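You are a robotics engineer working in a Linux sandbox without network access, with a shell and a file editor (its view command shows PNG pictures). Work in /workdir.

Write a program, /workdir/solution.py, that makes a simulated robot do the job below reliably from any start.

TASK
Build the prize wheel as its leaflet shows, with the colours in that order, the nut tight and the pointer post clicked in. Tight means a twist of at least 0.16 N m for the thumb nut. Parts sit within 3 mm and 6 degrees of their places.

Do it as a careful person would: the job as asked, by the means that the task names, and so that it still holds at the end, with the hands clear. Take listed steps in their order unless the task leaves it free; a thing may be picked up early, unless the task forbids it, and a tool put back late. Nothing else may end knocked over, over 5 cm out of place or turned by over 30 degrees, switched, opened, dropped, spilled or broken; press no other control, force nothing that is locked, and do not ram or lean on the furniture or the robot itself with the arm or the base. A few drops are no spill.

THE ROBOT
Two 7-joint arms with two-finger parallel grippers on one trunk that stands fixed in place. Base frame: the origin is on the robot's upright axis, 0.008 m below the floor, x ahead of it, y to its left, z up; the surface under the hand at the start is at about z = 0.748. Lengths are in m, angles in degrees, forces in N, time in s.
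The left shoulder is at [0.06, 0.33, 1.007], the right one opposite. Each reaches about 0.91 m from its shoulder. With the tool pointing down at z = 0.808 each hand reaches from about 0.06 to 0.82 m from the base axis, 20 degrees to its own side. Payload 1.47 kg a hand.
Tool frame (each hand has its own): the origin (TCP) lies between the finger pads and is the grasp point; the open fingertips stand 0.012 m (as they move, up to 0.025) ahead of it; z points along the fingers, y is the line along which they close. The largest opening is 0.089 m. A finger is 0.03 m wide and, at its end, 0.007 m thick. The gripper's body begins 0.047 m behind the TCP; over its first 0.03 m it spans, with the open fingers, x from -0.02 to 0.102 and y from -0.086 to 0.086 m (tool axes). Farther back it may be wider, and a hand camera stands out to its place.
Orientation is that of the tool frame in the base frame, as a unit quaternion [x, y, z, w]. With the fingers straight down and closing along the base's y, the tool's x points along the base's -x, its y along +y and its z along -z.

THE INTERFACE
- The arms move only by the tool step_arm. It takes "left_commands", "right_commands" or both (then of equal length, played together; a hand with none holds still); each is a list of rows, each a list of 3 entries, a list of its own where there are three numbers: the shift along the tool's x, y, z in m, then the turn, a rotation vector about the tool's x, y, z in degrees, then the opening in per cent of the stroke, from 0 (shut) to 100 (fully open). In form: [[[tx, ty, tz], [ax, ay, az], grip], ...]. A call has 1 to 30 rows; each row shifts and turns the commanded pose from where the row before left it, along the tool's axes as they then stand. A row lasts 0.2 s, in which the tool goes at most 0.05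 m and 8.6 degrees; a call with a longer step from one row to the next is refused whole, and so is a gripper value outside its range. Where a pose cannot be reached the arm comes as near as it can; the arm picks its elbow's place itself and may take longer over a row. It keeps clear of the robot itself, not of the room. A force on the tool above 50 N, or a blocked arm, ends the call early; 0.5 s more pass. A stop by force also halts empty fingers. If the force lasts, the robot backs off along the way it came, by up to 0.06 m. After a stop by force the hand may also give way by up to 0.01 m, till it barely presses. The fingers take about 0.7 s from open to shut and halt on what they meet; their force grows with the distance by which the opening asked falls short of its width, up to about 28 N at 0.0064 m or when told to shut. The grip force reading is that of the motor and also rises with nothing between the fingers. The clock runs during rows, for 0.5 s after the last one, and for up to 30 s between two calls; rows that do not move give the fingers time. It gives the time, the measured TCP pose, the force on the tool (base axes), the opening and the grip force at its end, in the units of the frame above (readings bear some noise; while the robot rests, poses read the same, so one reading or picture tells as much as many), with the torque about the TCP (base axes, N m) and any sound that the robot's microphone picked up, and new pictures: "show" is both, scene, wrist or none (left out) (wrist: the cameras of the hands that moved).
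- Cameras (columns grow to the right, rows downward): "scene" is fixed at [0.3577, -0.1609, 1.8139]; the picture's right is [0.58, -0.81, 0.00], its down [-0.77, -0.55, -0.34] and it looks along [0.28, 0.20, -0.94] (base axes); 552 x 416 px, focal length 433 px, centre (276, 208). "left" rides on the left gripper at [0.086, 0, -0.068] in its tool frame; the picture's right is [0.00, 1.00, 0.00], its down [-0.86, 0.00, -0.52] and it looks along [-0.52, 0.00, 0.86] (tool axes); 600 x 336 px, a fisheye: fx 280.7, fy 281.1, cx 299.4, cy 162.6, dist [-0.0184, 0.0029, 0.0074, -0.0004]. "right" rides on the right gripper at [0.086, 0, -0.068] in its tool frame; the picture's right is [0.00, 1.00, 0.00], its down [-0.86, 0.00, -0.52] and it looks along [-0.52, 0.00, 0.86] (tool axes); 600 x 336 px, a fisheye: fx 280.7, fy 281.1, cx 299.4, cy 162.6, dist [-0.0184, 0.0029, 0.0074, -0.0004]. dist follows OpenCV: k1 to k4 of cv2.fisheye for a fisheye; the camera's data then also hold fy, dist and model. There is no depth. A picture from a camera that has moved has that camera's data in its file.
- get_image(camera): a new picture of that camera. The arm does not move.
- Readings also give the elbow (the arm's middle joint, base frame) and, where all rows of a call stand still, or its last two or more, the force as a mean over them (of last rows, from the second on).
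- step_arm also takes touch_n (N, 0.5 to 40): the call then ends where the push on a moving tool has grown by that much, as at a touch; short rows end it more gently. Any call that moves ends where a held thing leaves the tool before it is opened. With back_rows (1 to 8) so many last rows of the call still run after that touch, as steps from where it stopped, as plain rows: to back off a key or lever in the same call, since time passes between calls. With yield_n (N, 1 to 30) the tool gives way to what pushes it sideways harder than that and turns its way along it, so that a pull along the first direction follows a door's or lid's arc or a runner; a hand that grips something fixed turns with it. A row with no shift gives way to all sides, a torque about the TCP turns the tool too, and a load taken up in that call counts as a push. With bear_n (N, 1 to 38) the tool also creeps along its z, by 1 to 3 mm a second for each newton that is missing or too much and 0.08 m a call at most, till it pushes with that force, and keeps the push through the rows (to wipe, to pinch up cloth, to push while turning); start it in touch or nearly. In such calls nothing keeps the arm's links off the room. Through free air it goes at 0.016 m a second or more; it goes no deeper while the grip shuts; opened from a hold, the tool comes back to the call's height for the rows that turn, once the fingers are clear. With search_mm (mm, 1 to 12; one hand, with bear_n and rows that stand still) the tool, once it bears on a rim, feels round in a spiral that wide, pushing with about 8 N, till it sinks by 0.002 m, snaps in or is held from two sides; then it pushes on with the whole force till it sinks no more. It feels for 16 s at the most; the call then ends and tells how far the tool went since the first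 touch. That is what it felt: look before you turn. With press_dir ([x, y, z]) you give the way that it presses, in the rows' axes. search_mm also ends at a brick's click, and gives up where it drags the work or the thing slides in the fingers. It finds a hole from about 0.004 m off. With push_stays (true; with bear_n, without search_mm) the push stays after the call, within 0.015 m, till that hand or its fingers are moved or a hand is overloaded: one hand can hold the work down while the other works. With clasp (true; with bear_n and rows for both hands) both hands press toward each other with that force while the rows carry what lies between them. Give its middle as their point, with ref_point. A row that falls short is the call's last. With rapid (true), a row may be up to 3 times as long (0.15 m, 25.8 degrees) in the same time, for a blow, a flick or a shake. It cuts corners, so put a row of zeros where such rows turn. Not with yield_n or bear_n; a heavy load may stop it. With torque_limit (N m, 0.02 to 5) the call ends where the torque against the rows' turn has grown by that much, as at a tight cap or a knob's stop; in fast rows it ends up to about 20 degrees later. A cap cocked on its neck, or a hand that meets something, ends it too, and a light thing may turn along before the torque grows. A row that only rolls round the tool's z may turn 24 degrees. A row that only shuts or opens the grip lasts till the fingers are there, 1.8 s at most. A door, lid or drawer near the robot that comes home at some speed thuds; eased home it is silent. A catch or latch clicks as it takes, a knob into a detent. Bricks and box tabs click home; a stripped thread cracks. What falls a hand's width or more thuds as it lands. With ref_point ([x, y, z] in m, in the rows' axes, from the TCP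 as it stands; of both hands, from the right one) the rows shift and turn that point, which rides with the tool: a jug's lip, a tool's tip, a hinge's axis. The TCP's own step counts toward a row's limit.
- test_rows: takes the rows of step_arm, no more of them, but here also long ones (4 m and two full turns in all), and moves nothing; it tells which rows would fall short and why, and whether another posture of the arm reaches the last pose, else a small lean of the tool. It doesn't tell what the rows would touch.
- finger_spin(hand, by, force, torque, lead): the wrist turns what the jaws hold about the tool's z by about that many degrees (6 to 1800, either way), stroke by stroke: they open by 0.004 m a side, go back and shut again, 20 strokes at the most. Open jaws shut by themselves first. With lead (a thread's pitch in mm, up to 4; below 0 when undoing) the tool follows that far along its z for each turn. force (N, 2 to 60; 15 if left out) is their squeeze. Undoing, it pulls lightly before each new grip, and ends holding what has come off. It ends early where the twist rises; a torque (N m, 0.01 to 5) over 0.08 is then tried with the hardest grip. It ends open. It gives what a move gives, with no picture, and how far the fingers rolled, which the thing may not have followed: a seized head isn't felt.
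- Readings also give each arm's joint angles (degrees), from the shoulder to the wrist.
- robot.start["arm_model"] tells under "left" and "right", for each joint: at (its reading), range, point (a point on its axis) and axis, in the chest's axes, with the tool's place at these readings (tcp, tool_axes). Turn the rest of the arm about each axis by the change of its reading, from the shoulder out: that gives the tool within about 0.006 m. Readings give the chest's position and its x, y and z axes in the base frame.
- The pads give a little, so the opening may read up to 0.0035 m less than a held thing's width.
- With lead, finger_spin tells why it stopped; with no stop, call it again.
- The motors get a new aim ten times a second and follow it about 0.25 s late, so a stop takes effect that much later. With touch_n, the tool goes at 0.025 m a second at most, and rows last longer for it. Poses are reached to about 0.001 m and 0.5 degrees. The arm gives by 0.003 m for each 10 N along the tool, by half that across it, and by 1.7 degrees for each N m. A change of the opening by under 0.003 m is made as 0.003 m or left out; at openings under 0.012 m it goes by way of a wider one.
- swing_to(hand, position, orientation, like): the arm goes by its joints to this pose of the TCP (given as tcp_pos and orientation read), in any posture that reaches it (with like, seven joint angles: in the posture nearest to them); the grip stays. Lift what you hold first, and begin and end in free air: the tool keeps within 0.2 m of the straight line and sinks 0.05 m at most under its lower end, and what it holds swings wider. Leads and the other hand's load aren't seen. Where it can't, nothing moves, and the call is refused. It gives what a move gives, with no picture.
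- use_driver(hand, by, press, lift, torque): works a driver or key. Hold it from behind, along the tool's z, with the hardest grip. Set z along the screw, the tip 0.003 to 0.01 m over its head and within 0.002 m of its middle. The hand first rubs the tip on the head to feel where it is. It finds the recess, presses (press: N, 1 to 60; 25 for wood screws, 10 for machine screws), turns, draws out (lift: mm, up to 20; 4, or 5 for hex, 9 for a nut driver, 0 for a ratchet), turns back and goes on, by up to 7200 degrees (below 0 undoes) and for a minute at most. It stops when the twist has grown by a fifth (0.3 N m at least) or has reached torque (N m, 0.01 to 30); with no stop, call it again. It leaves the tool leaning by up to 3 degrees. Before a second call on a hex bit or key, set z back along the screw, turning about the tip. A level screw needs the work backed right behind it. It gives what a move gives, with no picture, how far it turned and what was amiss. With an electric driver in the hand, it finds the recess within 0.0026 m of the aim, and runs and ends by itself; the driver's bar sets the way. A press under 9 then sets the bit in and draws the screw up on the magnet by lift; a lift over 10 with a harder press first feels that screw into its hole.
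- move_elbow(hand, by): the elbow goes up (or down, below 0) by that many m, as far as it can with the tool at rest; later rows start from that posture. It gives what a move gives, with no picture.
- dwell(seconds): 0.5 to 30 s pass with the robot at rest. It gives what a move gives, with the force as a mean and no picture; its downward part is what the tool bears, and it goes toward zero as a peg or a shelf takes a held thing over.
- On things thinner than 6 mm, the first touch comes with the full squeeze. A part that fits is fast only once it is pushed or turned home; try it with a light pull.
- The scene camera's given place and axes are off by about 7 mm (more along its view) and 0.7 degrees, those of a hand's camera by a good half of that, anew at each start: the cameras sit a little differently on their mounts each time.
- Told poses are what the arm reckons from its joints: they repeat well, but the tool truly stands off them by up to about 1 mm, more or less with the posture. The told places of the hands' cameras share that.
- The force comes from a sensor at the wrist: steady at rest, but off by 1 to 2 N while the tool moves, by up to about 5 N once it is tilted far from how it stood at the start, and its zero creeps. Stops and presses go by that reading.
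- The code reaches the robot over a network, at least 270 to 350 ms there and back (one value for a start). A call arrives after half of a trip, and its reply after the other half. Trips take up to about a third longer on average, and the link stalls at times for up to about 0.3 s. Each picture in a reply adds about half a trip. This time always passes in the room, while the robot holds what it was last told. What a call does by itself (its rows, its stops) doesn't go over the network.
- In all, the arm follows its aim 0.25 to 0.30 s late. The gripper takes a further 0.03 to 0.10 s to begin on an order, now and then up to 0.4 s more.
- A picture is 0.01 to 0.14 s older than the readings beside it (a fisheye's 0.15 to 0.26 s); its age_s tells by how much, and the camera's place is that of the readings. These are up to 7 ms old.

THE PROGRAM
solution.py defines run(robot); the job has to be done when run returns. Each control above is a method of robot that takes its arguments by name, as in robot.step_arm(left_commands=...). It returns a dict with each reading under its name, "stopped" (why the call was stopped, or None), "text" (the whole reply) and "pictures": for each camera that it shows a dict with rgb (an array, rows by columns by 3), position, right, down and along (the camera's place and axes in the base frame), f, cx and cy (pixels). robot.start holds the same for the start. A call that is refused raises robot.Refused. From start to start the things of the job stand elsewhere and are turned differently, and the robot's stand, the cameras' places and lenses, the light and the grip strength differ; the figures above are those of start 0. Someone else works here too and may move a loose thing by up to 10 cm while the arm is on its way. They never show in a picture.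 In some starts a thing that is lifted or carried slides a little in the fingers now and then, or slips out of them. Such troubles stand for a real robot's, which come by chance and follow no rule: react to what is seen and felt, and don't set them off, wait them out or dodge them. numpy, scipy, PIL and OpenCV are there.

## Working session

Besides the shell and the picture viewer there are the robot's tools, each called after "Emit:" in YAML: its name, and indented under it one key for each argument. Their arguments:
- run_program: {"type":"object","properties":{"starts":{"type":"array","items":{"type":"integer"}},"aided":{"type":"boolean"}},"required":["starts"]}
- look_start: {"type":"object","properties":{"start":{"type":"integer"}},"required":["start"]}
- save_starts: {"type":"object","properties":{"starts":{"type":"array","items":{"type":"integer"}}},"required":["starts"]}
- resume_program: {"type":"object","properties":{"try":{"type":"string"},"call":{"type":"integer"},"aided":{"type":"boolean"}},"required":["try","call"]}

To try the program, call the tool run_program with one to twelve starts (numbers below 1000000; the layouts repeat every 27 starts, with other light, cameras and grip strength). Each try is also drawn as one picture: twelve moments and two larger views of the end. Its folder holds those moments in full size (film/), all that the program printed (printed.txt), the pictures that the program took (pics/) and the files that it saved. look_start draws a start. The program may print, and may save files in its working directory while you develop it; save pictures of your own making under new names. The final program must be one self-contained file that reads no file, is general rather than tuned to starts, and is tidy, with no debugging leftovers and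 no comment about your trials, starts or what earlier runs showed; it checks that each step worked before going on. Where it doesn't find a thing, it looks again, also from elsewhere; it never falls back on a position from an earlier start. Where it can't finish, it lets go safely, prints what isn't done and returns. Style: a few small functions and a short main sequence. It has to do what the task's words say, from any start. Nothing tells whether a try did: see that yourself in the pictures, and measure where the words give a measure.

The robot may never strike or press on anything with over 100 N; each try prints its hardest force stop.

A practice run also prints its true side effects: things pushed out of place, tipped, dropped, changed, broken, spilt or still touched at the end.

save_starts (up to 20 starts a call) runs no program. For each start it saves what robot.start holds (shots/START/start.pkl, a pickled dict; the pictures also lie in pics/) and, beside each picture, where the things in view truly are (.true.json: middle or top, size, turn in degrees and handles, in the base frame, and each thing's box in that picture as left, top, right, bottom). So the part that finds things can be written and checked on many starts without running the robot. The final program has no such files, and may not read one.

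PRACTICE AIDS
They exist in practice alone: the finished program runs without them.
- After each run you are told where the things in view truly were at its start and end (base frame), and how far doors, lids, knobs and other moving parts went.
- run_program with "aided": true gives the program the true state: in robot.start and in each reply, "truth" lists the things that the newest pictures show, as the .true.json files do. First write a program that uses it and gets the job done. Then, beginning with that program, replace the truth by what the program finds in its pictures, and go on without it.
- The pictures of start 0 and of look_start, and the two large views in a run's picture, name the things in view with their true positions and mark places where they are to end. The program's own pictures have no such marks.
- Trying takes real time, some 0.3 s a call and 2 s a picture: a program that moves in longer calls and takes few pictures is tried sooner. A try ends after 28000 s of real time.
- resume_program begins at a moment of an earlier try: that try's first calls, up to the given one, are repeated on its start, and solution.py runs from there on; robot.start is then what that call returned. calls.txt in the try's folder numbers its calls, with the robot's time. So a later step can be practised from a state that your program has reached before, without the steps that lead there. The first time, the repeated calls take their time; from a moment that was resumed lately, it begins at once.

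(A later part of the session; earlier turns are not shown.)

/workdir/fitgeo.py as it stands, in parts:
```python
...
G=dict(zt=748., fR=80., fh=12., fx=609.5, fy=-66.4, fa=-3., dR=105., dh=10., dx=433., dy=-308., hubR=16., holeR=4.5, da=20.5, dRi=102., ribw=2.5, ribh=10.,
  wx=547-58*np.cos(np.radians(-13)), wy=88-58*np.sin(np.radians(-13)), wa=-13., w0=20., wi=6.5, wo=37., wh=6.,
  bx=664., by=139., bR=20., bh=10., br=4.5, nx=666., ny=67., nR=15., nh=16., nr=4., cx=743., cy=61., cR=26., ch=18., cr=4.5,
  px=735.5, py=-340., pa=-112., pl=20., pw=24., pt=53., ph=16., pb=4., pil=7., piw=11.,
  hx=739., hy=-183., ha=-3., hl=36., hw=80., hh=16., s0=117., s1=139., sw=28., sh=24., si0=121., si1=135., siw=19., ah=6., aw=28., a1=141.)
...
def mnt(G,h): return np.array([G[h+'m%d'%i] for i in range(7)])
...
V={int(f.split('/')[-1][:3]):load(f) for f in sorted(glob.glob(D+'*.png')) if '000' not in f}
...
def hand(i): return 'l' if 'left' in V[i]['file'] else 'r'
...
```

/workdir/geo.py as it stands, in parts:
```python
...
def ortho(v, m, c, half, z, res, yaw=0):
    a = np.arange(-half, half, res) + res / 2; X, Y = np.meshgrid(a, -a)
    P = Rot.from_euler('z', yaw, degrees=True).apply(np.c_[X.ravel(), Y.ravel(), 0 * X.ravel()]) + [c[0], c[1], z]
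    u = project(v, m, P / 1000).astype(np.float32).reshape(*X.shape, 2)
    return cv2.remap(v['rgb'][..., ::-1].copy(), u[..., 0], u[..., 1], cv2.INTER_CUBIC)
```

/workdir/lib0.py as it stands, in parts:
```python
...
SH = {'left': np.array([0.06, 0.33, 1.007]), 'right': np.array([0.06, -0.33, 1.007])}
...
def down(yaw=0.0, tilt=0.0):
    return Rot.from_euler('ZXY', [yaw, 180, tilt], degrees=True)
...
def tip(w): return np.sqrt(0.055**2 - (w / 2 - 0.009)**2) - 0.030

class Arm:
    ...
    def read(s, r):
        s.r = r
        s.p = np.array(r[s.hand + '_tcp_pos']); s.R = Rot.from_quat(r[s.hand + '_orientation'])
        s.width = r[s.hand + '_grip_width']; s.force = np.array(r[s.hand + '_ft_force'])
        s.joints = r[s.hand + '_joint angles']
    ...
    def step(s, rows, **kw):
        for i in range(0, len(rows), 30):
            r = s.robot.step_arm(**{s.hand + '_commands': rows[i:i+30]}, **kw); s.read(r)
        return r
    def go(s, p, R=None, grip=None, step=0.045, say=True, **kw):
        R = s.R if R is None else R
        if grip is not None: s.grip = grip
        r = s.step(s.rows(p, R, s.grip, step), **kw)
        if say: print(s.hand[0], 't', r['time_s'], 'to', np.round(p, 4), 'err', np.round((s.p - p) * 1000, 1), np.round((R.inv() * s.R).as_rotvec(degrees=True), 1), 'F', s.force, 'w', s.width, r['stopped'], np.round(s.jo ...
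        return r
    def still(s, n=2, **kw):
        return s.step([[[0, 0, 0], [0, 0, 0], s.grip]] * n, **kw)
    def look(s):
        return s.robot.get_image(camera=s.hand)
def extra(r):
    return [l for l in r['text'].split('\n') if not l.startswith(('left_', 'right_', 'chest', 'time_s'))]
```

```bash
cd /workdir && cat > t.py <<'E'
from fitgeo import *
def pan(i,c,yaw,off,z,half=25):
    cc=np.array(c)+Rot.from_euler('z',yaw,degrees=True).apply([*off,0])[:2]
    im=ortho(V[i],mnt(G,hand(i)),cc,half,G['zt']+z,2*half/400,yaw); im=((im/255.)**.75*255).astype(np.uint8); o=im.copy()
    for k in range(0,400,40): cv2.line(o,(k,0),(k,400),(255,0,255) if k==200 else (255,255,0),1); cv2.line(o,(0,k),(400,k),(255,0,255) if k==200 else (255,255,0),1)
    im=cv2.addWeighted(im,.7,o,.3,0); cv2.putText(im,f'{i} c{off} z{z} cell{half/5}',(3,12),0,.45,(0,0,0),1); return im
w=(G['wx'],G['wy']),G['wa']; h=(G['hx'],G['hy']),G['ha']; d=(G['dx'],G['dy']),20.5; p=(G['px'],G['py']),G['pa']; f=(G['fx'],G['fy']),G['fa']
ims=[pan(152,*w,(85,0),6),pan(173,*w,(85,0),6),pan(145,*w,(85,0),20),pan(128,*p,(30,0),4),
 pan(114,*h,(0,0),73,12.5),pan(117,*h,(0,0),73,12.5),pan(107,*h,(0,0),60,12.5),pan(110,*h,(0,0),60,12.5),
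 pan(49,*d,(-95,0),9,12.5),pan(53,*d,(0,95),9,12.5),pan(60,*d,(0,-50),9,12.5),pan(218,*f,(0,0),70,12.5)]
cv2.imwrite('v/a.png',np.vstack([np.hstack(ims[i:i+4]) for i in (0,4,8)]))
E
python3 t.py
```

```text
(no output)
```

View /workdir/v/a.png

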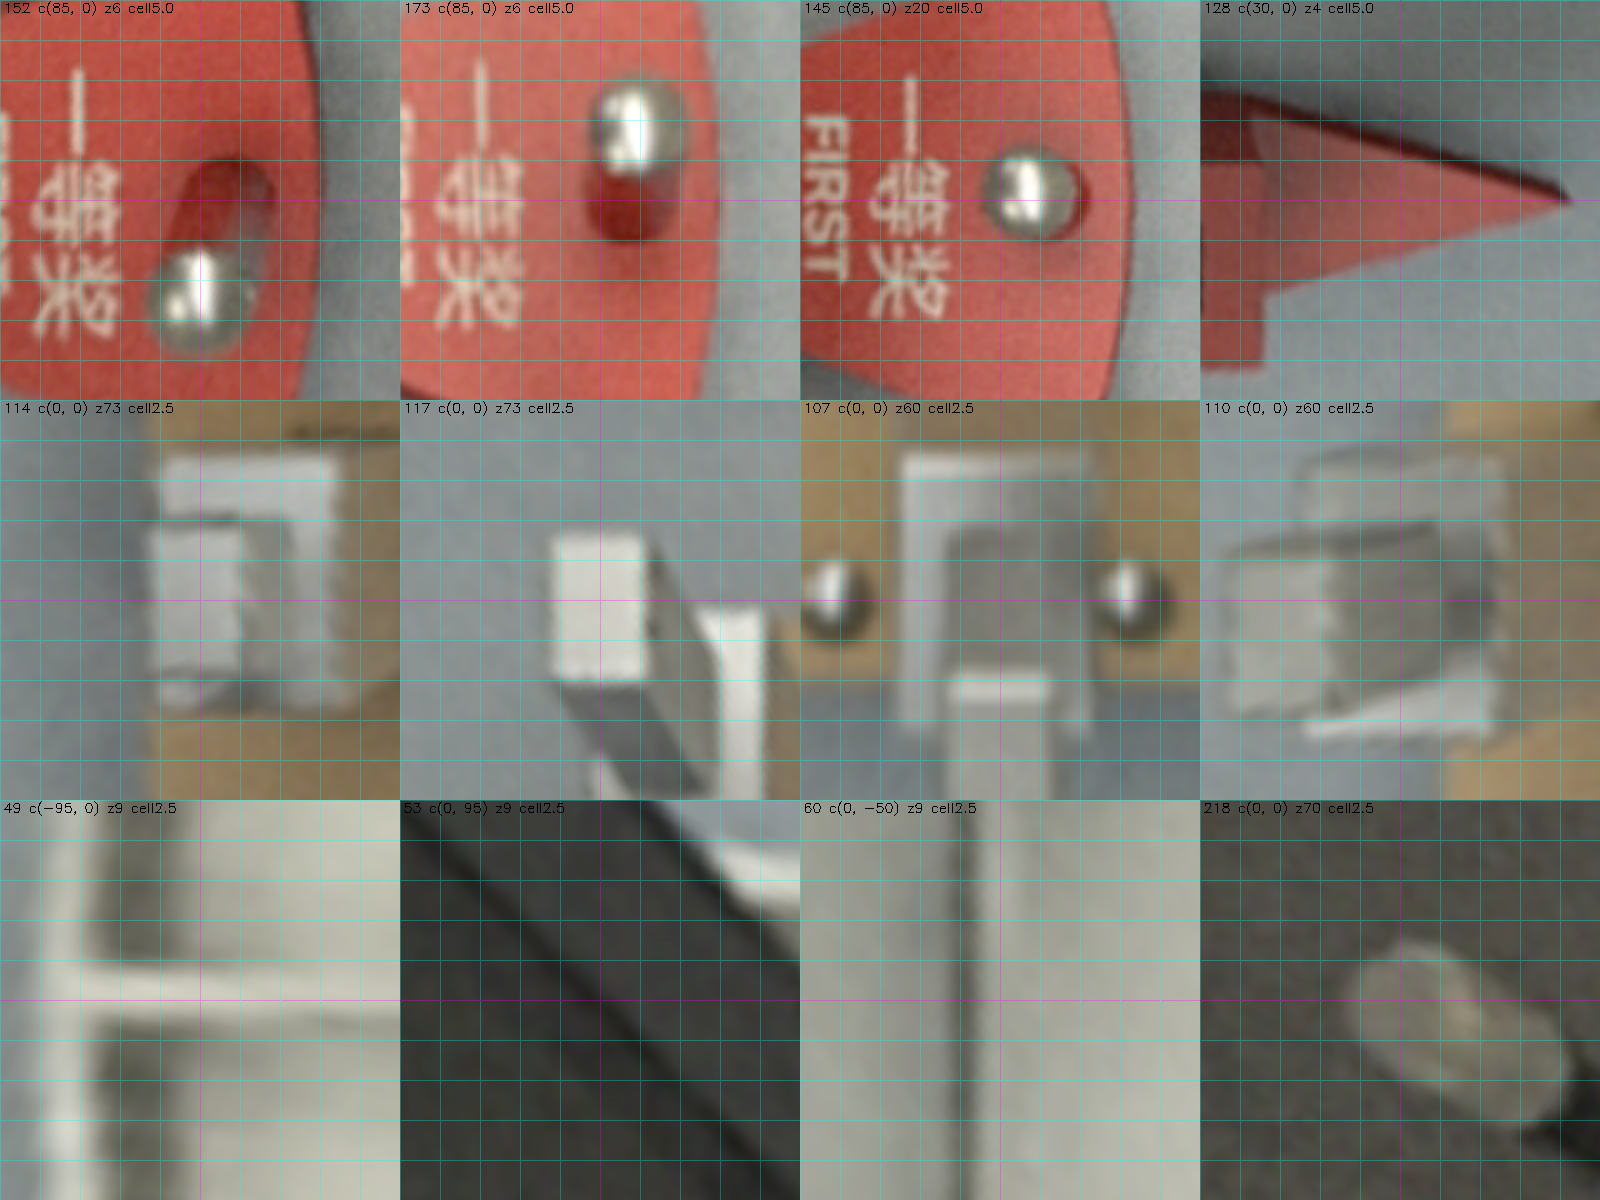

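```bash
cd /workdir && cat >> lib0.py <<'E'
ZT = 0.748
def pct(w): return min(100, w / 0.0888 * 100)
def say(A, tag, r):
    print('  ', tag, r['time_s'], A.p, 'F', A.force, 'T', r[A.hand + '_wrist_torque'], 'w', A.width, r[A.hand + '_grasp_force'], [e[:230] for e in extra(r) if 'joints allow' not in e])
def fine(A, p, R):
    p = np.array(p)
    A.go(p + [0, 0, .003], R, say=False); A.still(1); A.go(p, R)
def pick(A, c, ztip, w, R, gap=0.016):
    x, z = R.apply([1, 0, 0]), R.apply([0, 0, 1])
    pad = np.array([*c, ztip + 0.013 * abs(x[2]) + 0.008 * abs(z[2])]); p = pad - z * (tip(w) - 0.008)
    A.go([*A.p[:2], max(A.p[2], 0.88)], say=False)
    A.go([*p[:2], 0.88], R, grip=pct(w + gap), say=False); fine(A, p, R)
    A.grip = 0; say(A, 'shut', A.still(1))
    off = A.R.inv().apply(np.array([*c, ZT]) - A.p); off[1] = 0
    A.go([*p[:2], 0.89], R, step=0.02)
    A.still(1); A.look()
    return off
def release(A, w):
    A.grip = pct(w + 0.012); say(A, 'open', A.still(1)); A.go(A.p + [0, 0, 0.07], step=0.02, say=False); A.still(1); r = A.look()
    print([(t['name'], t['centre'], t['yaw'], t['tilt'], t['foot_top_z']) for t in r['truth'] if np.hypot(t['centre'][0] - .64, t['centre'][1] + .066) < .11])
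def insert(A, c, zbot, off, R, depth, bear=8):
    p = np.array([*c, zbot]) - R.apply(off)
    A.go([*p[:2], A.p[2]], R, say=False); fine(A, p + [0, 0, .003], R); A.look()
    r = A.step([[R.inv().apply([0, 0, -(depth + .005) / 25]).tolist(), [0, 0, 0], 0]] * 25, touch_n=3); say(A, 'touch', r)
    print('   sunk', round((p[2] - A.p[2]) * 1000, 1), 'of', depth * 1000)
    if bear:
        r = A.still(3, bear_n=bear, search_mm=3, press_dir=R.inv().apply([0, 0, -1]).tolist()); say(A, 'search', r)
        print('   sunk', round((p[2] - A.p[2]) * 1000, 1), 'of', depth * 1000, (A.p - p)[:2] * 1000)
E
cat lib0.py > solution.py; cat >> solution.py <<'E'

def run(robot):
    L, R = Arm(robot, 'left'), Arm(robot, 'right')
    S = [0.6106, -0.0663]
    R.go([0.35, -0.4, 0.95], down(0), say=False)
    off = pick(L, [0.6652, 0.1399], ZT + .0015, 0.04, down(-20))
    insert(L, S, ZT + .070, off, down(-30), 0.060); release(L, 0.04)
    L.go([0.4, 0.3, 0.92], down(0), say=False)
    off = pick(R, [0.4332, -0.3078], ZT + .011, 0.032, down(0))
    insert(R, S, ZT + .070, off, down(0), 0.050); release(R, 0.032)
    R.go([0.35, -0.4, 0.95], down(0), say=False)
E
```

```text
(no output)
```

Emit:
run_program:
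  starts: [0]
  aided: true

```text
start 0: the program ran to its end; ended at 80 s after 43 calls; force stops 1, the hardest at 50 N; side effects: none; picture: runs/006_start0/film.png
truly, at the start (base frame, m): spindle foot middle [0.64, -0.068, 0.783], turned -93.0 degrees; thrust bearing middle [0.664, 0.139, 0.753], turned -163.0 degrees; ribbed disc middle [0.433, -0.308, 0.762], turned -92.0 degrees; red prize wedge middle [0.547, 0.088, 0.761], turned -103.0 degrees; yellow prize wedge middle [0.376, 0.072, 0.761], turned -106.0 degrees; blue prize wedge middle [0.449, 0.213, 0.761], turned 175.0 degrees; green prize wedge middle [0.766, 0.387, 0.761], turned 53.0 degrees; red prize wedge middle [0.877, 0.259, 0.761], turned 175.0 degrees; yellow prize wedge middle [0.566, 0.288, 0.761], turned 85.0 degrees; blue prize wedge middle [0.691, 0.262, 0.761], turned -111.0 degrees; green prize wedge middle [0.388, 0.347, 0.761], turned 73.0 degrees; hub cover middle [0.743, 0.061, 0.757], turned -18.0 degrees; red pointer middle [0.728, -0.359, 0.756], turned -22.0 degrees; thumb nut middle [0.666, 0.067, 0.756], turned 179.0 degrees; pointer post middle [0.739, -0.183, 0.787], turned -93.0 degrees
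truly, at the end (base frame, m): spindle foot middle [0.64, -0.068, 0.783], turned -93.0 degrees; thrust bearing middle [0.609, -0.066, 0.769], turned -175.0 degrees; ribbed disc middle [0.61, -0.066, 0.788], turned -93.0 degrees; red prize wedge middle [0.547, 0.088, 0.761], turned -103.0 degrees; yellow prize wedge middle [0.376, 0.072, 0.761], turned -106.0 degrees; blue prize wedge middle [0.449, 0.213, 0.761], turned 175.0 degrees; green prize wedge middle [0.766, 0.387, 0.761], turned 53.0 degrees; red prize wedge middle [0.877, 0.259, 0.761], turned 175.0 degrees; yellow prize wedge middle [0.566, 0.288, 0.761], turned 85.0 degrees; blue prize wedge middle [0.691, 0.262, 0.761], turned -111.0 degrees; green prize wedge middle [0.388, 0.347, 0.761], turned 73.0 degrees; hub cover middle [0.743, 0.061, 0.757], turned -18.0 degrees; red pointer middle [0.728, -0.359, 0.756], turned -22.0 degrees; thumb nut middle [0.666, 0.067, 0.756], turned 179.0 degrees; pointer post middle [0.739, -0.183, 0.787], turned -93.0 degrees; red plug middle [0.475, 0.532, 0.755], turned 177.0 degrees
114 -0.0663  0.8314] F [0.2 0.2 0.5] T [-0.01, 0.05, -0.01] w 0.0397 27.9 ["stopped in row 8 (left hand): the force on the tool changed by as much as was asked; the commanded pose now lies on the row's line, as far along as the tool got"]
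   sunk 12.1 of 60.0
   search 37.4 [ 0.611  -0.0664  0.7898] F [0.9 0.4 0.7] T [-0.06, 0.1, 0.0] w 0.0393 27.8 ['the left tool went since the first touch: [-0.0003, 0.0, -0.0415]', 'stops so far: 1, the hardest at 50 N', 'stopped in row 3 (left hand): the force on the tool passed its limit at 50 N (the readings are from after the stop); the commanded pose is now the measured one']
   sunk 53.7 of 60.0 [0.1509 0.0438]
   open 38.6 [ 0.6108 -0.0667  0.7896] F [0.  0.4 0.1] T [-0.06, 0.0, 0.01] w 0.0517 0.1 ['stops so far: 1, the hardest at 50 N']
[('spindle foot', [0.64, -0.068, 0.783], -93.0, 0, [0.748, 0.818]), ('thrust bearing', [0.609, -0.066, 0.769], -175.0, 0, [0.764, 0.774])]
r t 51.8 to [ 0.4332 -0.3078  0.7836] err [-0.3  0.  -1. ] [ 0.   0.  -0.2] F [-0.1 -0.1  0. ] w 0.0483 None [ 12   3  -8 149   1  28   2]
   shut 53.5 [ 0.4331 -0.3078  0.7828] F [-0.8  0.   1.1] T [0.13, 0.0, 0.03] w 0.0319 28.0 ['stops so far: 1, the hardest at 50 N']
r t 55.5 to [ 0.4332 -0.3078  0.89  ] err [-0.4 -0.7  0.5] [0.  0.1 0.2] F [-0.2  0.  -2.8] w 0.0319 None [ 11 -13  -8 144  -2  49   5]
r t 62.2 to [ 0.6105 -0.0663  0.8558] err [-0.1  0.2  0.9] [ 0.  -0.2 -0. ] F [ 0.  -0.4 -2.5] w 0.0319 None [24 33  3 89 -2 58 27]
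   touch 65.3 [ 0.6102 -0.0661  0.8406] F [-0.2 -0.1 -2.4] T [0.01, -0.01, 0.01] w 0.0319 28.0 ['stops so far: 1, the hardest at 50 N', "stopped in row 9 (right hand): the force on the tool changed by as much as was asked; the commanded pose now lies on the row's line, as far along as the tool got"]
   sunk 12.2 of 50.0
   search 73.0 [ 0.6089 -0.0655  0.8087] F [-0.1 -0.2 -2.3] T [0.05, 0.01, 0.01] w 0.0319 27.8 ['the right tool went since the first touch: [-0.0011, 0.0005, -0.0319]', 'stops so far: 1, the hardest at 50 N', 'stopped in row 3 (right hand): it sank and bears again, or is held from two sides; the commanded pose is now the measured one']
   sunk 44.1 of 50.0 [-1.6  0.8]
   open 74.2 [ 0.6094 -0.0656  0.809 ] F [ 0.  -0.1  0.2] T [0.01, 0.01, 0.0] w 0.0437 0.1 ['stops so far: 1, the hardest at 50 N']
[('spindle foot', [0.64, -0.068, 0.783], -93.0, 0, [0.748, 0.818]), ('thrust bearing', [0.609, -0.066, 0.769], -175.0, 0, [0.764, 0.774]), ('ribbed disc', [0.61, -0.066, 0.788], -93.0, 0, [0.774, 0.801])]
```

```bash
cd /workdir && cat $(ls -d runs/* | tail -1)/printed.txt | cut -c1-500; tail -1 $(ls -d runs/* | tail -1)/calls.txt
```

```text
l t 15.5 to [0.6652 0.1399 0.7734] err [ 0.  -0.4 -0.3] [0.1 0.3 0. ] F [0.  0.  0.4] w 0.0561 None [ 49  55 -45  82  42  59 -25]
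   shut 17.6 [0.6652 0.1395 0.7735] F [0.2 0.  0.3] T [-0.03, 0.05, 0.0] w 0.0397 27.6 []
l t 19.6 to [0.6652 0.1399 0.89  ] err [0.8 1.3 0.3] [-0.1 -0.3  0. ] F [ 0.1  0.1 -0.5] w 0.0397 None [ 49  47 -50  76  36  73 -21]
l t 27.7 to [ 0.6108 -0.0664  0.8465] err [ 0.1 -0.2  0.2] [-0.3 -0.4 -0.2] F [-0.1 -0.2 -0.3] w 0.0397 None [ 58  58 -43  61  38  74 -10]
   touch 30.6 [ 0.6114 -0.0663  0.8314] F [0.2 0.2 0.5] T [-0.01, 0.05, -0.01] w 0.0397 27.9 ["stopped in row 8 (left hand): the force on the tool changed by as much as was asked; the commanded pose now lies on the row's line, as far along as the tool got"]
   sunk 12.1 of 60.0
   search 37.4 [ 0.611  -0.0664  0.7898] F [0.9 0.4 0.7] T [-0.06, 0.1, 0.0] w 0.0393 27.8 ['the left tool went since the first touch: [-0.0003, 0.0, -0.0415]', 'stops so far: 1, the hardest at 50 N', 'stopped in row 3 (left hand): the force on the tool passed its limit at 50 N (the readings are from after the stop); the commanded pose is now the measured one']
   sunk 53.7 of 60.0 [0.1509 0.0438]
   open 38.6 [ 0.6108 -0.0667  0.7896] F [0.  0.4 0.1] T [-0.06, 0.0, 0.01] w 0.0517 0.1 ['stops so far: 1, the hardest at 50 N']
[('spindle foot', [0.64, -0.068, 0.783], -93.0, 0, [0.748, 0.818]), ('thrust bearing', [0.609, -0.066, 0.769], -175.0, 0, [0.764, 0.774])]
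r t 51.8 to [ 0.4332 -0.3078  0.7836] err [-0.3  0.  -1. ] [ 0.   0.  -0.2] F [-0.1 -0.1  0. ] w 0.0483 None [ 12   3  -8 149   1  28   2]
   shut 53.5 [ 0.4331 -0.3078  0.7828] F [-0.8  0.   1.1] T [0.13, 0.0, 0.03] w 0.0319 28.0 ['stops so far: 1, the hardest at 50 N']
r t 55.5 to [ 0.4332 -0.3078  0.89  ] err [-0.4 -0.7  0.5] [0.  0.1 0.2] F [-0.2  0.  -2.8] w 0.0319 None [ 11 -13  -8 144  -2  49   5]
r t 62.2 to [ 0.6105 -0.0663  0.8558] err [-0.1  0.2  0.9] [ 0.  -0.2 -0. ] F [ 0.  -0.4 -2.5] w 0.0319 None [24 33  3 89 -2 58 27]
   touch 65.3 [ 0.6102 -0.0661  0.8406] F [-0.2 -0.1 -2.4] T [0.01, -0.01, 0.01] w 0.0319 28.0 ['stops so far: 1, the hardest at 50 N', "stopped in row 9 (right hand): the force on the tool changed by as much as was asked; the commanded pose now lies on the row's line, as far along as the tool got"]
   sunk 12.2 of 50.0
   search 73.0 [ 0.6089 -0.0655  0.8087] F [-0.1 -0.2 -2.3] T [0.05, 0.01, 0.01] w 0.0319 27.8 ['the right tool went since the first touch: [-0.0011, 0.0005, -0.0319]', 'stops so far: 1, the hardest at 50 N', 'stopped in row 3 (right hand): it sank and bears again, or is held from two sides; the commanded pose is now the measured one']
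   sunk 44.1 of 50.0 [-1.6  0.8]
   open 74.2 [ 0.6094 -0.0656  0.809 ] F [ 0.  -0.1  0.2] T [0.01, 0.01, 0.0] w 0.0437 0.1 ['stops so far: 1, the hardest at 50 N']
[('spindle foot', [0.64, -0.068, 0.783], -93.0, 0, [0.748, 0.818]), ('thrust bearing', [0.609, -0.066, 0.769], -175.0, 0, [0.764, 0.774]), ('ribbed disc', [0.61, -0.066, 0.788], -93.0, 0, [0.774, 0.801])]
43 80.2 s step_arm
```

```bash
cd /workdir && cat lib0.py > solution.py; cat >> solution.py <<'E'

def u(a): return np.array([np.cos(np.radians(a)), np.sin(np.radians(a))])
def run(robot):
    L, R = Arm(robot, 'left'), Arm(robot, 'right')
    S = np.array([0.6106, -0.0663])
    off = pick(L, np.array([0.48925, 0.10117]) + 0.0888 * u(-12.1), ZT + .009, 0.012, down(-25))
    insert(L, S + 0.0888 * u(-3), ZT + .035, off, down(-25 + 9.1), 0.005, 0)
    say(L, 'bear', L.still(5, bear_n=5))
    release(L, 0.012)
    off = pick(L, np.array([0.567, 0.2885]) + 0.0288 * u(175), ZT + .009, 0.012, down(25))
    insert(L, S + 0.0888 * u(132) + 0.0015 * u(42), ZT + .035, off, down(25 - 43), 0.005, 0)
    say(L, 'bear', L.still(5, bear_n=3))
    L.look()
    say(L, 'bear', L.still(5, bear_n=5, search_mm=3))
    release(L, 0.012)
    off = pick(L, [0.7447, 0.0613], ZT + .003, 0.052, down(-22, 20))
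    insert(L, S, ZT + .070, off, down(-30, 20), 0.033, 0)
    say(L, 'bear', L.still(5, bear_n=4, search_mm=3, press_dir=L.R.inv().apply([0, 0, -1]).tolist()))
    release(L, 0.052)
    off = pick(L, [0.6675, 0.0678], ZT + .004, 0.03, down(-22))
    insert(L, S, ZT + .070, off, down(-30), 0.014, 0)
E
```

```text
(no output)
```

Emit:
resume_program:
  try: "006_start0"
  call: 43
  aided: true

```text
start 0: the program ran to its end; ended at 215 s after 77 calls; force stops 1, the hardest at 50 N; side effects: pw nut is still touched; picture: runs/007_start0/film.png
truly, at the start (base frame, m): spindle foot middle [0.64, -0.068, 0.783], turned -93.0 degrees; thrust bearing middle [0.664, 0.139, 0.753], turned -163.0 degrees; ribbed disc middle [0.433, -0.308, 0.762], turned -92.0 degrees; red prize wedge middle [0.547, 0.088, 0.761], turned -103.0 degrees; yellow prize wedge middle [0.376, 0.072, 0.761], turned -106.0 degrees; blue prize wedge middle [0.449, 0.213, 0.761], turned 175.0 degrees; green prize wedge middle [0.766, 0.387, 0.761], turned 53.0 degrees; red prize wedge middle [0.877, 0.259, 0.761], turned 175.0 degrees; yellow prize wedge middle [0.566, 0.288, 0.761], turned 85.0 degrees; blue prize wedge middle [0.691, 0.262, 0.761], turned -111.0 degrees; green prize wedge middle [0.388, 0.347, 0.761], turned 73.0 degrees; hub cover middle [0.743, 0.061, 0.757], turned -18.0 degrees; red pointer middle [0.728, -0.359, 0.756], turned -22.0 degrees; thumb nut middle [0.666, 0.067, 0.756], turned 179.0 degrees; pointer post middle [0.739, -0.183, 0.787], turned -93.0 degrees
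truly, at the end (base frame, m): spindle foot middle [0.64, -0.068, 0.783], turned -93.0 degrees; ribbed disc middle [0.61, -0.067, 0.788], turned -96.0 degrees; red prize wedge middle [0.632, 0.0, 0.795], turned -104.0 degrees; yellow prize wedge middle [0.376, 0.072, 0.761], turned -106.0 degrees; blue prize wedge middle [0.449, 0.213, 0.761], turned 175.0 degrees; green prize wedge middle [0.766, 0.387, 0.761], turned 53.0 degrees; red prize wedge middle [0.877, 0.259, 0.761], turned 175.0 degrees; yellow prize wedge middle [0.572, -0.02, 0.792], turned 38.0 degrees; blue prize wedge middle [0.691, 0.262, 0.761], turned -111.0 degrees; green prize wedge middle [0.388, 0.347, 0.761], turned 73.0 degrees; hub cover middle [0.609, -0.066, 0.796], turned -26.0 degrees; red pointer middle [0.728, -0.359, 0.756], turned -22.0 degrees; thumb nut middle [0.632, -0.009, 0.847], turned 176.0 degrees; pointer post middle [0.739, -0.183, 0.787], turned -93.0 degrees; prize wheel leaflet middle [0.891, -0.034, 0.881], turned -95.0 degrees; lane divider middle [0.594, -0.477, 0.78], turned -93.0 degrees
 0.792], 38.0, 0, [0.779, 0.804])]
l t 168.7 to [0.7402 0.0631 0.7764] err [-0.3 -0.3 -0.4] [0.  0.2 0. ] F [ 0.4  0.3 -0.3] w 0.0685 None [ 161  -84 -102   73  -92   64   34]
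   shut 170.6 [0.7401 0.0632 0.776 ] F [-0.1  0.3  0. ] T [-0.04, 0.01, 0.04] w 0.0517 27.9 ['stops so far: 1, the hardest at 50 N']
l t 172.6 to [0.7402 0.0631 0.89  ] err [-0.5  0.2 -0.7] [ 0.2  0.  -0.1] F [-0.2  0.2 -0.9] w 0.0517 None [161 -75 -95  71 -84  72  31]
l t 179.3 to [ 0.6063 -0.0638  0.849 ] err [ 0.4  0.1 -0.7] [ 0.1 -0.1  0. ] F [-0.1  0.1 -0.8] w 0.0517 None [164 -74 -97  91 -89  69  46]
   touch 183.8 [ 0.6066 -0.0644  0.8293] F [-0.3  0.   0.5] T [0.01, 0.02, 0.05] w 0.0517 27.9 ['stops so far: 1, the hardest at 50 N', "stopped in row 17 (left hand): the force on the tool changed by as much as was asked; the commanded pose now lies on the row's line, as far along as the tool got"]
   sunk 16.7 of 33.0
   bear 188.9 [ 0.6067 -0.0644  0.8201] F [ 0.2 -0.1 -0.2] T [-0.02, 0.01, 0.04] w 0.0517 27.4 ['the left tool went since the first touch: [0.0003, -0.0002, -0.0091]', 'stops so far: 1, the hardest at 50 N', 'stopped in row 5 (left hand): it sank and bears again, or is held from two sides; the commanded pose is now the measured one']
   open 190.1 [ 0.6067 -0.0644  0.82  ] F [-0.1  0.1 -0.5] T [-0.01, -0.02, 0.05] w 0.064 0.3 ['stops so far: 1, the hardest at 50 N']
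[('spindle foot', [0.64, -0.068, 0.783], -93.0, 0, [0.748, 0.818]), ('thrust bearing', [0.609, -0.067, 0.769], -175.0, 0, [0.764, 0.774]), ('ribbed disc', [0.61, -0.067, 0.788], -96.0, 0, [0.774, 0.801]), ('red prize wedge', [0.632, 0.0, 0.795], -104.0, 6, [0.778, 0.813]), ('yellow prize wedge', [0.572, -0.02, 0.792], 38.0, 0, [0.779, 0.804]), ('hub cover', [0.609, -0.066, 0.796], -26.0, 0, [0.787, 0.805])]
l t 199.5 to [0.6675 0.0678 0.7767] err [ 0.  -0.3 -0.6] [-0.2  0.  -0.1] F [ 0.1  0.2 -0.1] w 0.046 None [ 165  -80 -101   69  -77   83   31]
   shut 201.0 [0.6674 0.0675 0.7762] F [ 0.1  0.5 -0.3] T [-0.06, 0.01, 0.0] w 0.0275 28.6 ['stops so far: 1, the hardest at 50 N']
l t 203.0 to [0.6675 0.0678 0.89  ] err [-0.3 -0.9  0.3] [ 0.4 -0.1  0.4] F [ 0.   0.4 -1. ] w 0.0275 None [168 -71 -97  63 -71  93  28]
l t 209.1 to [ 0.6106 -0.0663  0.8492] err [23.1 56.3 38.2] [-0.1  0.  -3.5] F [ 0.3  0.4 -0.8] w 0.0275 None [176 -75 -91  61 -76  96  31]
   touch 215.3 [ 0.6337 -0.0104  0.8673] F [ 0.4  0.4 -0.5] T [-0.06, 0.06, 0.0] w 0.0275 27.9 ['stops so far: 1, the hardest at 50 N']
   sunk -21.1 of 14.0
```

```bash
cd /workdir && ls runs; cat $(ls -d runs/* | tail -1)/printed.txt | sed "s/'stops so far[^']*'//; s/; the commanded pose.*//; s/('spindle foot[^)]*)//" | cut -c1-500; tail -1 $(ls -d runs/* | tail -1)/calls.txt; ls $(ls -d runs/* | tail -1)/pics runs/006*/pics | grep png | tr '\n' ' '
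```

```text
003_start0
004_start0
005_start0
006_start0
007_start0
l t 89.6 to [0.5761 0.0826 0.7819] err [-0.4 -0.2 -0.4] [-0.1  0.1 -0. ] F [0.1 0.3 0.3] w 0.0275 None [ 164  -46 -131  101  -43   54   27]
   shut 91.0 [0.5758 0.0822 0.7824] F [-0.2  0.2  0.3] T [-0.03, 0.0, 0.01] w 0.012 27.6 []
l t 93.0 to [0.5761 0.0826 0.89  ] err [-0.3  0.8 -1. ] [-0.2  0.   0.1] F [-0.3  0.5 -0.5] w 0.012 None [ 160  -37 -122   97  -34   65   22]
l t 99.4 to [ 0.699  -0.0709  0.8204] err [-56.   70.5  67.6] [-0.2  0.   4.2] F [-0.1  0.2 -0.2] w 0.012 None [175 -76 -91  60 -77  96  36]
   touch 105.7 [ 0.6432 -0.0003  0.8782] F [ 0.1  0.2 -0.1] T [-0.03, 0.01, 0.01] w 0.012 28.1 []
   sunk -60.8 of 5.0
   bear 107.5 [ 0.6432 -0.0002  0.8665] F [ 0.   0.2 -0.2] T [-0.03, 0.0, 0.01] w 0.012 28.3 []
   open 108.8 [ 0.6431 -0.0004  0.8667] F [-0.2  0.  -0.1] T [0.01, -0.03, 0.01] w 0.0235 0.0 []
[, ('thrust bearing', [0.609, -0.066, 0.769], -175.0, 0, [0.764, 0.774]), ('ribbed disc', [0.61, -0.066, 0.788], -93.0, 0, [0.774, 0.801]), ('red prize wedge', [0.628, 0.002, 0.795], -100.0, 6, [0.778, 0.813])]
l t 119.9 to [0.5383 0.291  0.7819] err [0.2 0.4 0.6] [ 0.1 -0.1  0. ] F [-0.7 -0.2 -0.2] w 0.0275 None [113 -78 -93 120 -80  82  77]
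   shut 121.3 [0.5386 0.2914 0.7824] F [ 0.2  0.1 -0.3] T [-0.01, 0.02, 0.01] w 0.012 27.8 []
l t 123.4 to [0.5383 0.291  0.89  ] err [-1.   0.4  0. ] [ 0.  -0.1 -0.3] F [ 0.1  0.4 -0.8] w 0.012 None [112 -72 -80 116 -69  90  75]
l t 131.9 to [0.5527 0.0006 0.8204] err [0.  0.8 0.2] [ 0.1 -0.1 -0.1] F [ 0.1 -0.1 -0.3] w 0.012 None [161 -76 -94  91 -76  86  53]
   touch 138.2 [0.5524 0.0012 0.8124] F [-0.1  0.1  0.3] T [0.0, 0.02, 0.0] w 0.012 27.9 [, "stopped in row 25 (left hand): the force on the tool changed by as much as was asked
   sunk 5.0 of 5.0
   bear 140.0 [0.5526 0.0005 0.8117] F [-0.7  0.9  2.5] T [-0.11, -0.01, -0.02] w 0.012 27.7 []
   bear 157.4 [0.5562 0.0025 0.8099] F [-6.4  5.5  6.6] T [0.0, 0.16, -0.1] w 0.012 27.9 ['the left tool went since the first touch: [0.0035, 0.002, -0.0019]', ]
   open 159.0 [0.5562 0.0029 0.81  ] F [-0.1  0.3  0.3] T [-0.01, -0.01, -0.01] w 0.0235 0.2 []
[, ('thrust bearing', [0.609, -0.067, 0.769], -175.0, 0, [0.764, 0.774]), ('ribbed disc', [0.609, -0.067, 0.788], -97.0, 0, [0.774, 0.801]), ('red prize wedge', [0.632, 0.0, 0.795], -104.0, 6, [0.778, 0.813]), ('yellow prize wedge', [0.572, -0.02, 0.792], 38.0, 0, [0.779, 0.804])]
l t 168.7 to [0.7402 0.0631 0.7764] err [-0.3 -0.3 -0.4] [0.  0.2 0. ] F [ 0.4  0.3 -0.3] w 0.0685 None [ 161  -84 -102   73  -92   64   34]
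   shut 170.6 [0.7401 0.0632 0.776 ] F [-0.1  0.3  0. ] T [-0.04, 0.01, 0.04] w 0.0517 27.9 []
l t 172.6 to [0.7402 0.0631 0.89  ] err [-0.5  0.2 -0.7] [ 0.2  0.  -0.1] F [-0.2  0.2 -0.9] w 0.0517 None [161 -75 -95  71 -84  72  31]
l t 179.3 to [ 0.6063 -0.0638  0.849 ] err [ 0.4  0.1 -0.7] [ 0.1 -0.1  0. ] F [-0.1  0.1 -0.8] w 0.0517 None [164 -74 -97  91 -89  69  46]
   touch 183.8 [ 0.6066 -0.0644  0.8293] F [-0.3  0.   0.5] T [0.01, 0.02, 0.05] w 0.0517 27.9 [, "stopped in row 17 (left hand): the force on the tool changed by as much as was asked
   sunk 16.7 of 33.0
   bear 188.9 [ 0.6067 -0.0644  0.8201] F [ 0.2 -0.1 -0.2] T [-0.02, 0.01, 0.04] w 0.0517 27.4 ['the left tool went since the first touch: [0.0003, -0.0002, -0.0091]', , 'stopped in row 5 (left hand): it sank and bears again, or is held from two sides
   open 190.1 [ 0.6067 -0.0644  0.82  ] F [-0.1  0.1 -0.5] T [-0.01, -0.02, 0.05] w 0.064 0.3 []
[, ('thrust bearing', [0.609, -0.067, 0.769], -175.0, 0, [0.764, 0.774]), ('ribbed disc', [0.61, -0.067, 0.788], -96.0, 0, [0.774, 0.801]), ('red prize wedge', [0.632, 0.0, 0.795], -104.0, 6, [0.778, 0.813]), ('yellow prize wedge', [0.572, -0.02, 0.792], 38.0, 0, [0.779, 0.804]), ('hub cover', [0.609, -0.066, 0.796], -26.0, 0, [0.787, 0.805])]
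l t 199.5 to [0.6675 0.0678 0.7767] err [ 0.  -0.3 -0.6] [-0.2  0.  -0.1] F [ 0.1  0.2 -0.1] w 0.046 None [ 165  -80 -101   69  -77   83   31]
   shut 201.0 [0.6674 0.0675 0.7762] F [ 0.1  0.5 -0.3] T [-0.06, 0.01, 0.0] w 0.0275 28.6 []
l t 203.0 to [0.6675 0.0678 0.89  ] err [-0.3 -0.9  0.3] [ 0.4 -0.1  0.4] F [ 0.   0.4 -1. ] w 0.0275 None [168 -71 -97  63 -71  93  28]
l t 209.1 to [ 0.6106 -0.0663  0.8492] err [23.1 56.3 38.2] [-0.1  0.  -3.5] F [ 0.3  0.4 -0.8] w 0.0275 None [176 -75 -91  61 -76  96  31]
   touch 215.3 [ 0.6337 -0.0104  0.8673] F [ 0.4  0.4 -0.5] T [-0.06, 0.06, 0.0] w 0.0275 27.9 []
   sunk -21.1 of 14.0
120 215.3 s step_arm
000_left.png 000_right.png 000_scene.png 013_left.png 019_left.png 027_left.png 040_right.png 046_right.png 053_right.png 067_left.png 073_left.png 080_left.png 092_left.png 098_left.png 102_left.png 108_left.png 118_left.png 124_left.png 131_left.png 141_left.png 146_left.png 
```

```bash
cd /workdir && cat >> lib0.py <<'E'
def posture(hand, p, R):
    z = R.apply([0, 0, 1]); f = np.array(p) - 0.247 * z - SH[hand]
    az = np.arctan2(f[1], f[0]); out = np.array([np.cos(az), np.sin(az), 0])
    u = out - z * (out @ z); u /= np.linalg.norm(u); w = f - 0.076 * u
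    d = min(np.linalg.norm(w), 0.648)
    bend = np.degrees(np.arccos((d * d - .2977**2 - .3512**2) / (2 * .2977 * .3512)))
    j2 = np.degrees(np.arctan2(w @ out, w[2]) - np.arccos((d * d + .2977**2 - .3512**2) / (2 * d * .2977))) - 10.16
    x = R.apply([1, 0, 0]); rel = np.degrees(np.arctan2(np.cross(u, x) @ -z, u @ x))
    s = 1 if hand == 'left' else -1
    return [float(v) for v in (-s * np.degrees(az), j2, 0, bend + 22.9, 0, 180 - np.degrees(np.arctan2(z @ out, -z[2])) - j2 - bend - 22.9, s * rel)]
def swing(A, p, R):
    like = posture(A.hand, p, R); t = A.r['time_s']
    r = A.robot.swing_to(hand=A.hand, position=[float(v) for v in p], orientation=R.as_quat().tolist(), like=like); A.read(r)
    print('swing', round(r['time_s'] - t, 1), np.round((A.p - p) * 1000, 1), np.round((R.inv() * A.R).as_rotvec(degrees=True), 1), np.round(like), np.round(A.joints), extra(r)[1:])
E
sed -i 's/A.go(\[\*p\[:2\], 0.88\], R, grip=pct(w + gap), say=False); fine/swing(A, [*p[:2], 0.88], R); A.grip = pct(w + gap); fine/; s/A.go(\[\*p\[:2\], A.p\[2\]\], R, say=False); fine/swing(A, [*p[:2], A.p[2]], R); fine/' lib0.py
cat lib0.py > solution.py; cat >> solution.py <<'E'

def u(a): return np.array([np.cos(np.radians(a)), np.sin(np.radians(a))])
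def run(robot):
    L, R = Arm(robot, 'left'), Arm(robot, 'right')
    S = np.array([0.6106, -0.0663])
    def tr(A): print([(t['name'], t['centre'], t['yaw'], t['tilt'], t['foot_top_z']) for t in A.look()['truth'] if t['name'] in ('thumb nut', 'spindle foot', 'ribbed disc')])
    insert(L, S, ZT + .070, np.array([0, 0, .0282]), down(-30), 0.014, 0); tr(L)
    for i in range(4):
        r = robot.finger_spin(hand='left', by=1800, lead=1.25, torque=0.22); L.read(r); say(L, 'spin', r); print(extra(r)); tr(L)
        if r['stopped']: break
    release(L, 0.03)
    swing(L, [0.45, 0.4, 0.95], down(10))
    off = pick(R, [0.739, -0.1824], ZT + .042, 0.018, down(-2.7, 10))
    K = S + 0.1255 * u(-2.7)
    insert(R, K, ZT + .023 - .004, off, down(-2.7, 10), 0.016, 0)
    say(R, 'bear', R.still(10, bear_n=10, press_dir=R.R.inv().apply([0, 0, -1]).tolist()))
    say(R, 'bear', R.still(10, bear_n=20, press_dir=R.R.inv().apply([0, 0, -1]).tolist()))
    say(R, 'bear', R.still(10, bear_n=35, press_dir=R.R.inv().apply([0, 0, -1]).tolist()))
    release(R, 0.018)
    off = pick(R, [0.73575, -0.3402], ZT + .003, 0.024, down(67.8, 0))
    swing(R, [0.6, -0.3, 0.88], down(0)); insert(R, [0.6, -0.3], ZT + .002, off, down(0), .002, 0); release(R, 0.024)
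    off = pick(R, [0.6, -0.3], ZT + .003, 0.024, down(0, 10))
    insert(R, K, ZT + .076, off, down(-2.7, 10), 0.013, 0)
    say(R, 'bear', R.still(5, bear_n=6, search_mm=3, press_dir=R.R.inv().apply([0, 0, -1]).tolist()))
    release(R, 0.024)
E
```

```text
(no output)
```

Emit:
resume_program:
  try: "007_start0"
  call: 120
  aided: true

```text
start 0: the program crashed; ended at 216 s after 1 calls; force stops 0; side effects: pw nut is still touched; picture: runs/008_start0/film.png
truly, at the start (base frame, m): spindle foot middle [0.64, -0.068, 0.783], turned -93.0 degrees; thrust bearing middle [0.664, 0.139, 0.753], turned -163.0 degrees; ribbed disc middle [0.433, -0.308, 0.762], turned -92.0 degrees; red prize wedge middle [0.547, 0.088, 0.761], turned -103.0 degrees; yellow prize wedge middle [0.376, 0.072, 0.761], turned -106.0 degrees; blue prize wedge middle [0.449, 0.213, 0.761], turned 175.0 degrees; green prize wedge middle [0.766, 0.387, 0.761], turned 53.0 degrees; red prize wedge middle [0.877, 0.259, 0.761], turned 175.0 degrees; yellow prize wedge middle [0.566, 0.288, 0.761], turned 85.0 degrees; blue prize wedge middle [0.691, 0.262, 0.761], turned -111.0 degrees; green prize wedge middle [0.388, 0.347, 0.761], turned 73.0 degrees; hub cover middle [0.743, 0.061, 0.757], turned -18.0 degrees; red pointer middle [0.728, -0.359, 0.756], turned -22.0 degrees; thumb nut middle [0.666, 0.067, 0.756], turned 179.0 degrees; pointer post middle [0.739, -0.183, 0.787], turned -93.0 degrees
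truly, at the end (base frame, m): spindle foot middle [0.64, -0.068, 0.783], turned -93.0 degrees; ribbed disc middle [0.61, -0.067, 0.788], turned -96.0 degrees; red prize wedge middle [0.632, 0.0, 0.795], turned -104.0 degrees; yellow prize wedge middle [0.376, 0.072, 0.761], turned -106.0 degrees; blue prize wedge middle [0.449, 0.213, 0.761], turned 175.0 degrees; green prize wedge middle [0.766, 0.387, 0.761], turned 53.0 degrees; red prize wedge middle [0.877, 0.259, 0.761], turned 175.0 degrees; yellow prize wedge middle [0.572, -0.02, 0.792], turned 38.0 degrees; blue prize wedge middle [0.691, 0.262, 0.761], turned -111.0 degrees; green prize wedge middle [0.388, 0.347, 0.761], turned 73.0 degrees; hub cover middle [0.609, -0.066, 0.796], turned -26.0 degrees; red pointer middle [0.728, -0.359, 0.756], turned -22.0 degrees; thumb nut middle [0.632, -0.01, 0.847], turned 176.0 degrees; pointer post middle [0.739, -0.183, 0.787], turned -93.0 degrees; prize wheel leaflet middle [0.891, -0.034, 0.881], turned -95.0 degrees; lane divider middle [0.594, -0.477, 0.78], turned -93.0 degrees
Traceback (most recent call last):
  File "solution.py", line 96, in run
    insert(L, S, ZT + .070, np.array([0, 0, .0282]), down(-30), 0.014, 0); tr(L)
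    ~~~~~~^^^^^^^^^^^^^^^^^^^^^^^^^^^^^^^^^^^^^^^^^^^^^^^^^^^^^^^^^^^^^^^
  File "solution.py", line 70, in insert
    swing(A, [*p[:2], A.p[2]], R); fine(A, p + [0, 0, .003], R); A.look()
    ~~~~~^^^^^^^^^^^^^^^^^^^^^^^^
  File "solution.py", line 88, in swing
    r = A.robot.swing_to(hand=A.hand, position=[float(v) for v in p], orientation=R.as_quat().tolist(), like=like); A.read(r)
Refused: it found no way there; nothing moved
```

```bash
cd /workdir && cat $(ls -d runs/* | tail -1)/printed.txt | sed "s/'stops so far[^']*'//; s/; the commanded pose[^'\"]*//; s/('[a-z]* prize[^)]*)//g; s/('thrust[^)]*)//;s/('hub[^)]*)//" | cut -c1-700; tail -1 $(ls -d runs/* | tail -1)/calls.txt; ls $(ls -d runs/* | tail -1)/pics | grep png | tr '\n' ' '
```

```text
Traceback (most recent call last):
  File "solution.py", line 96, in run
    insert(L, S, ZT + .070, np.array([0, 0, .0282]), down(-30), 0.014, 0); tr(L)
    ~~~~~~^^^^^^^^^^^^^^^^^^^^^^^^^^^^^^^^^^^^^^^^^^^^^^^^^^^^^^^^^^^^^^^
  File "solution.py", line 70, in insert
    swing(A, [*p[:2], A.p[2]], R); fine(A, p + [0, 0, .003], R); A.look()
    ~~~~~^^^^^^^^^^^^^^^^^^^^^^^^
  File "solution.py", line 88, in swing
    r = A.robot.swing_to(hand=A.hand, position=[float(v) for v in p], orientation=R.as_quat().tolist(), like=like); A.read(r)
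Refused: it found no way there; nothing moved
120 215.3 s step_armls: cannot access 'runs/008_start0/pics': No such file or directory
```

```bash
cd /workdir && python3 - <<'E'
s=open('solution.py').read()
s=s.replace("""    insert(L, S, ZT + .070, np.array([0, 0, .0282]), down(-30), 0.014, 0); tr(L)
""","""    for A, y in ((R, -1), (L, 1)):
        for x in (0.42, 0.72):
            swing(A, [x, y * 0.27, 1.1], down(0, 31)); A.still(1); A.look()
        swing(A, [0.42, y * 0.42, 1.05], down(0))
    off = pick(L, [0.6652, 0.1399], ZT + .0015, 0.04, down(-20))
    insert(L, S, ZT + .070, off, down(-30), 0.054, 3); release(L, 0.04)
    swing(L, [0.45, 0.4, 0.95], down(10))
    off = pick(R, [0.4332, -0.3078], ZT + .011, 0.032, down(0))
    insert(R, S, ZT + .070, off, down(0), 0.044, 3); release(R, 0.032)
    swing(R, [0.45, -0.35, 0.98], down(10))
    off = pick(L, np.array([0.567, 0.2885]) + 0.0288 * u(175), ZT + .009, 0.012, down(25))
    insert(L, S + 0.0888 * u(132), ZT + .035, off, down(25 - 43), 0.005, 0)
    release(L, 0.012)
    off = pick(L, np.array([0.877, 0.259]) + 0.0288 * u(265), ZT + .008, 0.012, down(-5, 35))
    insert(L, S + 0.0888 * u(222), ZT + .035, off, down(-5 - 43, 35), 0.005, 0)
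    release(L, 0.012)
    off = pick(L, np.array([0.48925, 0.10117]) + 0.0888 * u(-12.1), ZT + .009, 0.012, down(-120))
    insert(L, S + 0.0888 * u(177), ZT + .035, off, down(-120 + 189.1), 0.005, 0)
    release(L, 0.012)
    off = pick(L, [0.7447, 0.0613], ZT + .003, 0.052, down(-22, 20))
    insert(L, S, ZT + .070, off, down(-30, 20), 0.031, 3)
    release(L, 0.052)
    off = pick(L, [0.6675, 0.0678], ZT + .004, 0.03, down(-22))
    insert(L, S, ZT + .070, off, down(-30), 0.014, 0); tr(L)
""")
open('solution.py','w').write(s)
E
cat > last.sh <<'E'
D=$(ls -d runs/* | tail -1); echo $D; cat $D/printed.txt | sed "s/'stops so far[^']*'//; s/; the commanded pose[^'\"]*//; s/the force on the tool changed by as much as was asked/touch/; s/('thrust[^)]*)//;s/('hub[^)]*)//" | cut -c1-600; tail -1 $D/calls.txt; ls $D/pics | grep png | tr '\n' ' '
E
```

```text
(no output)
```

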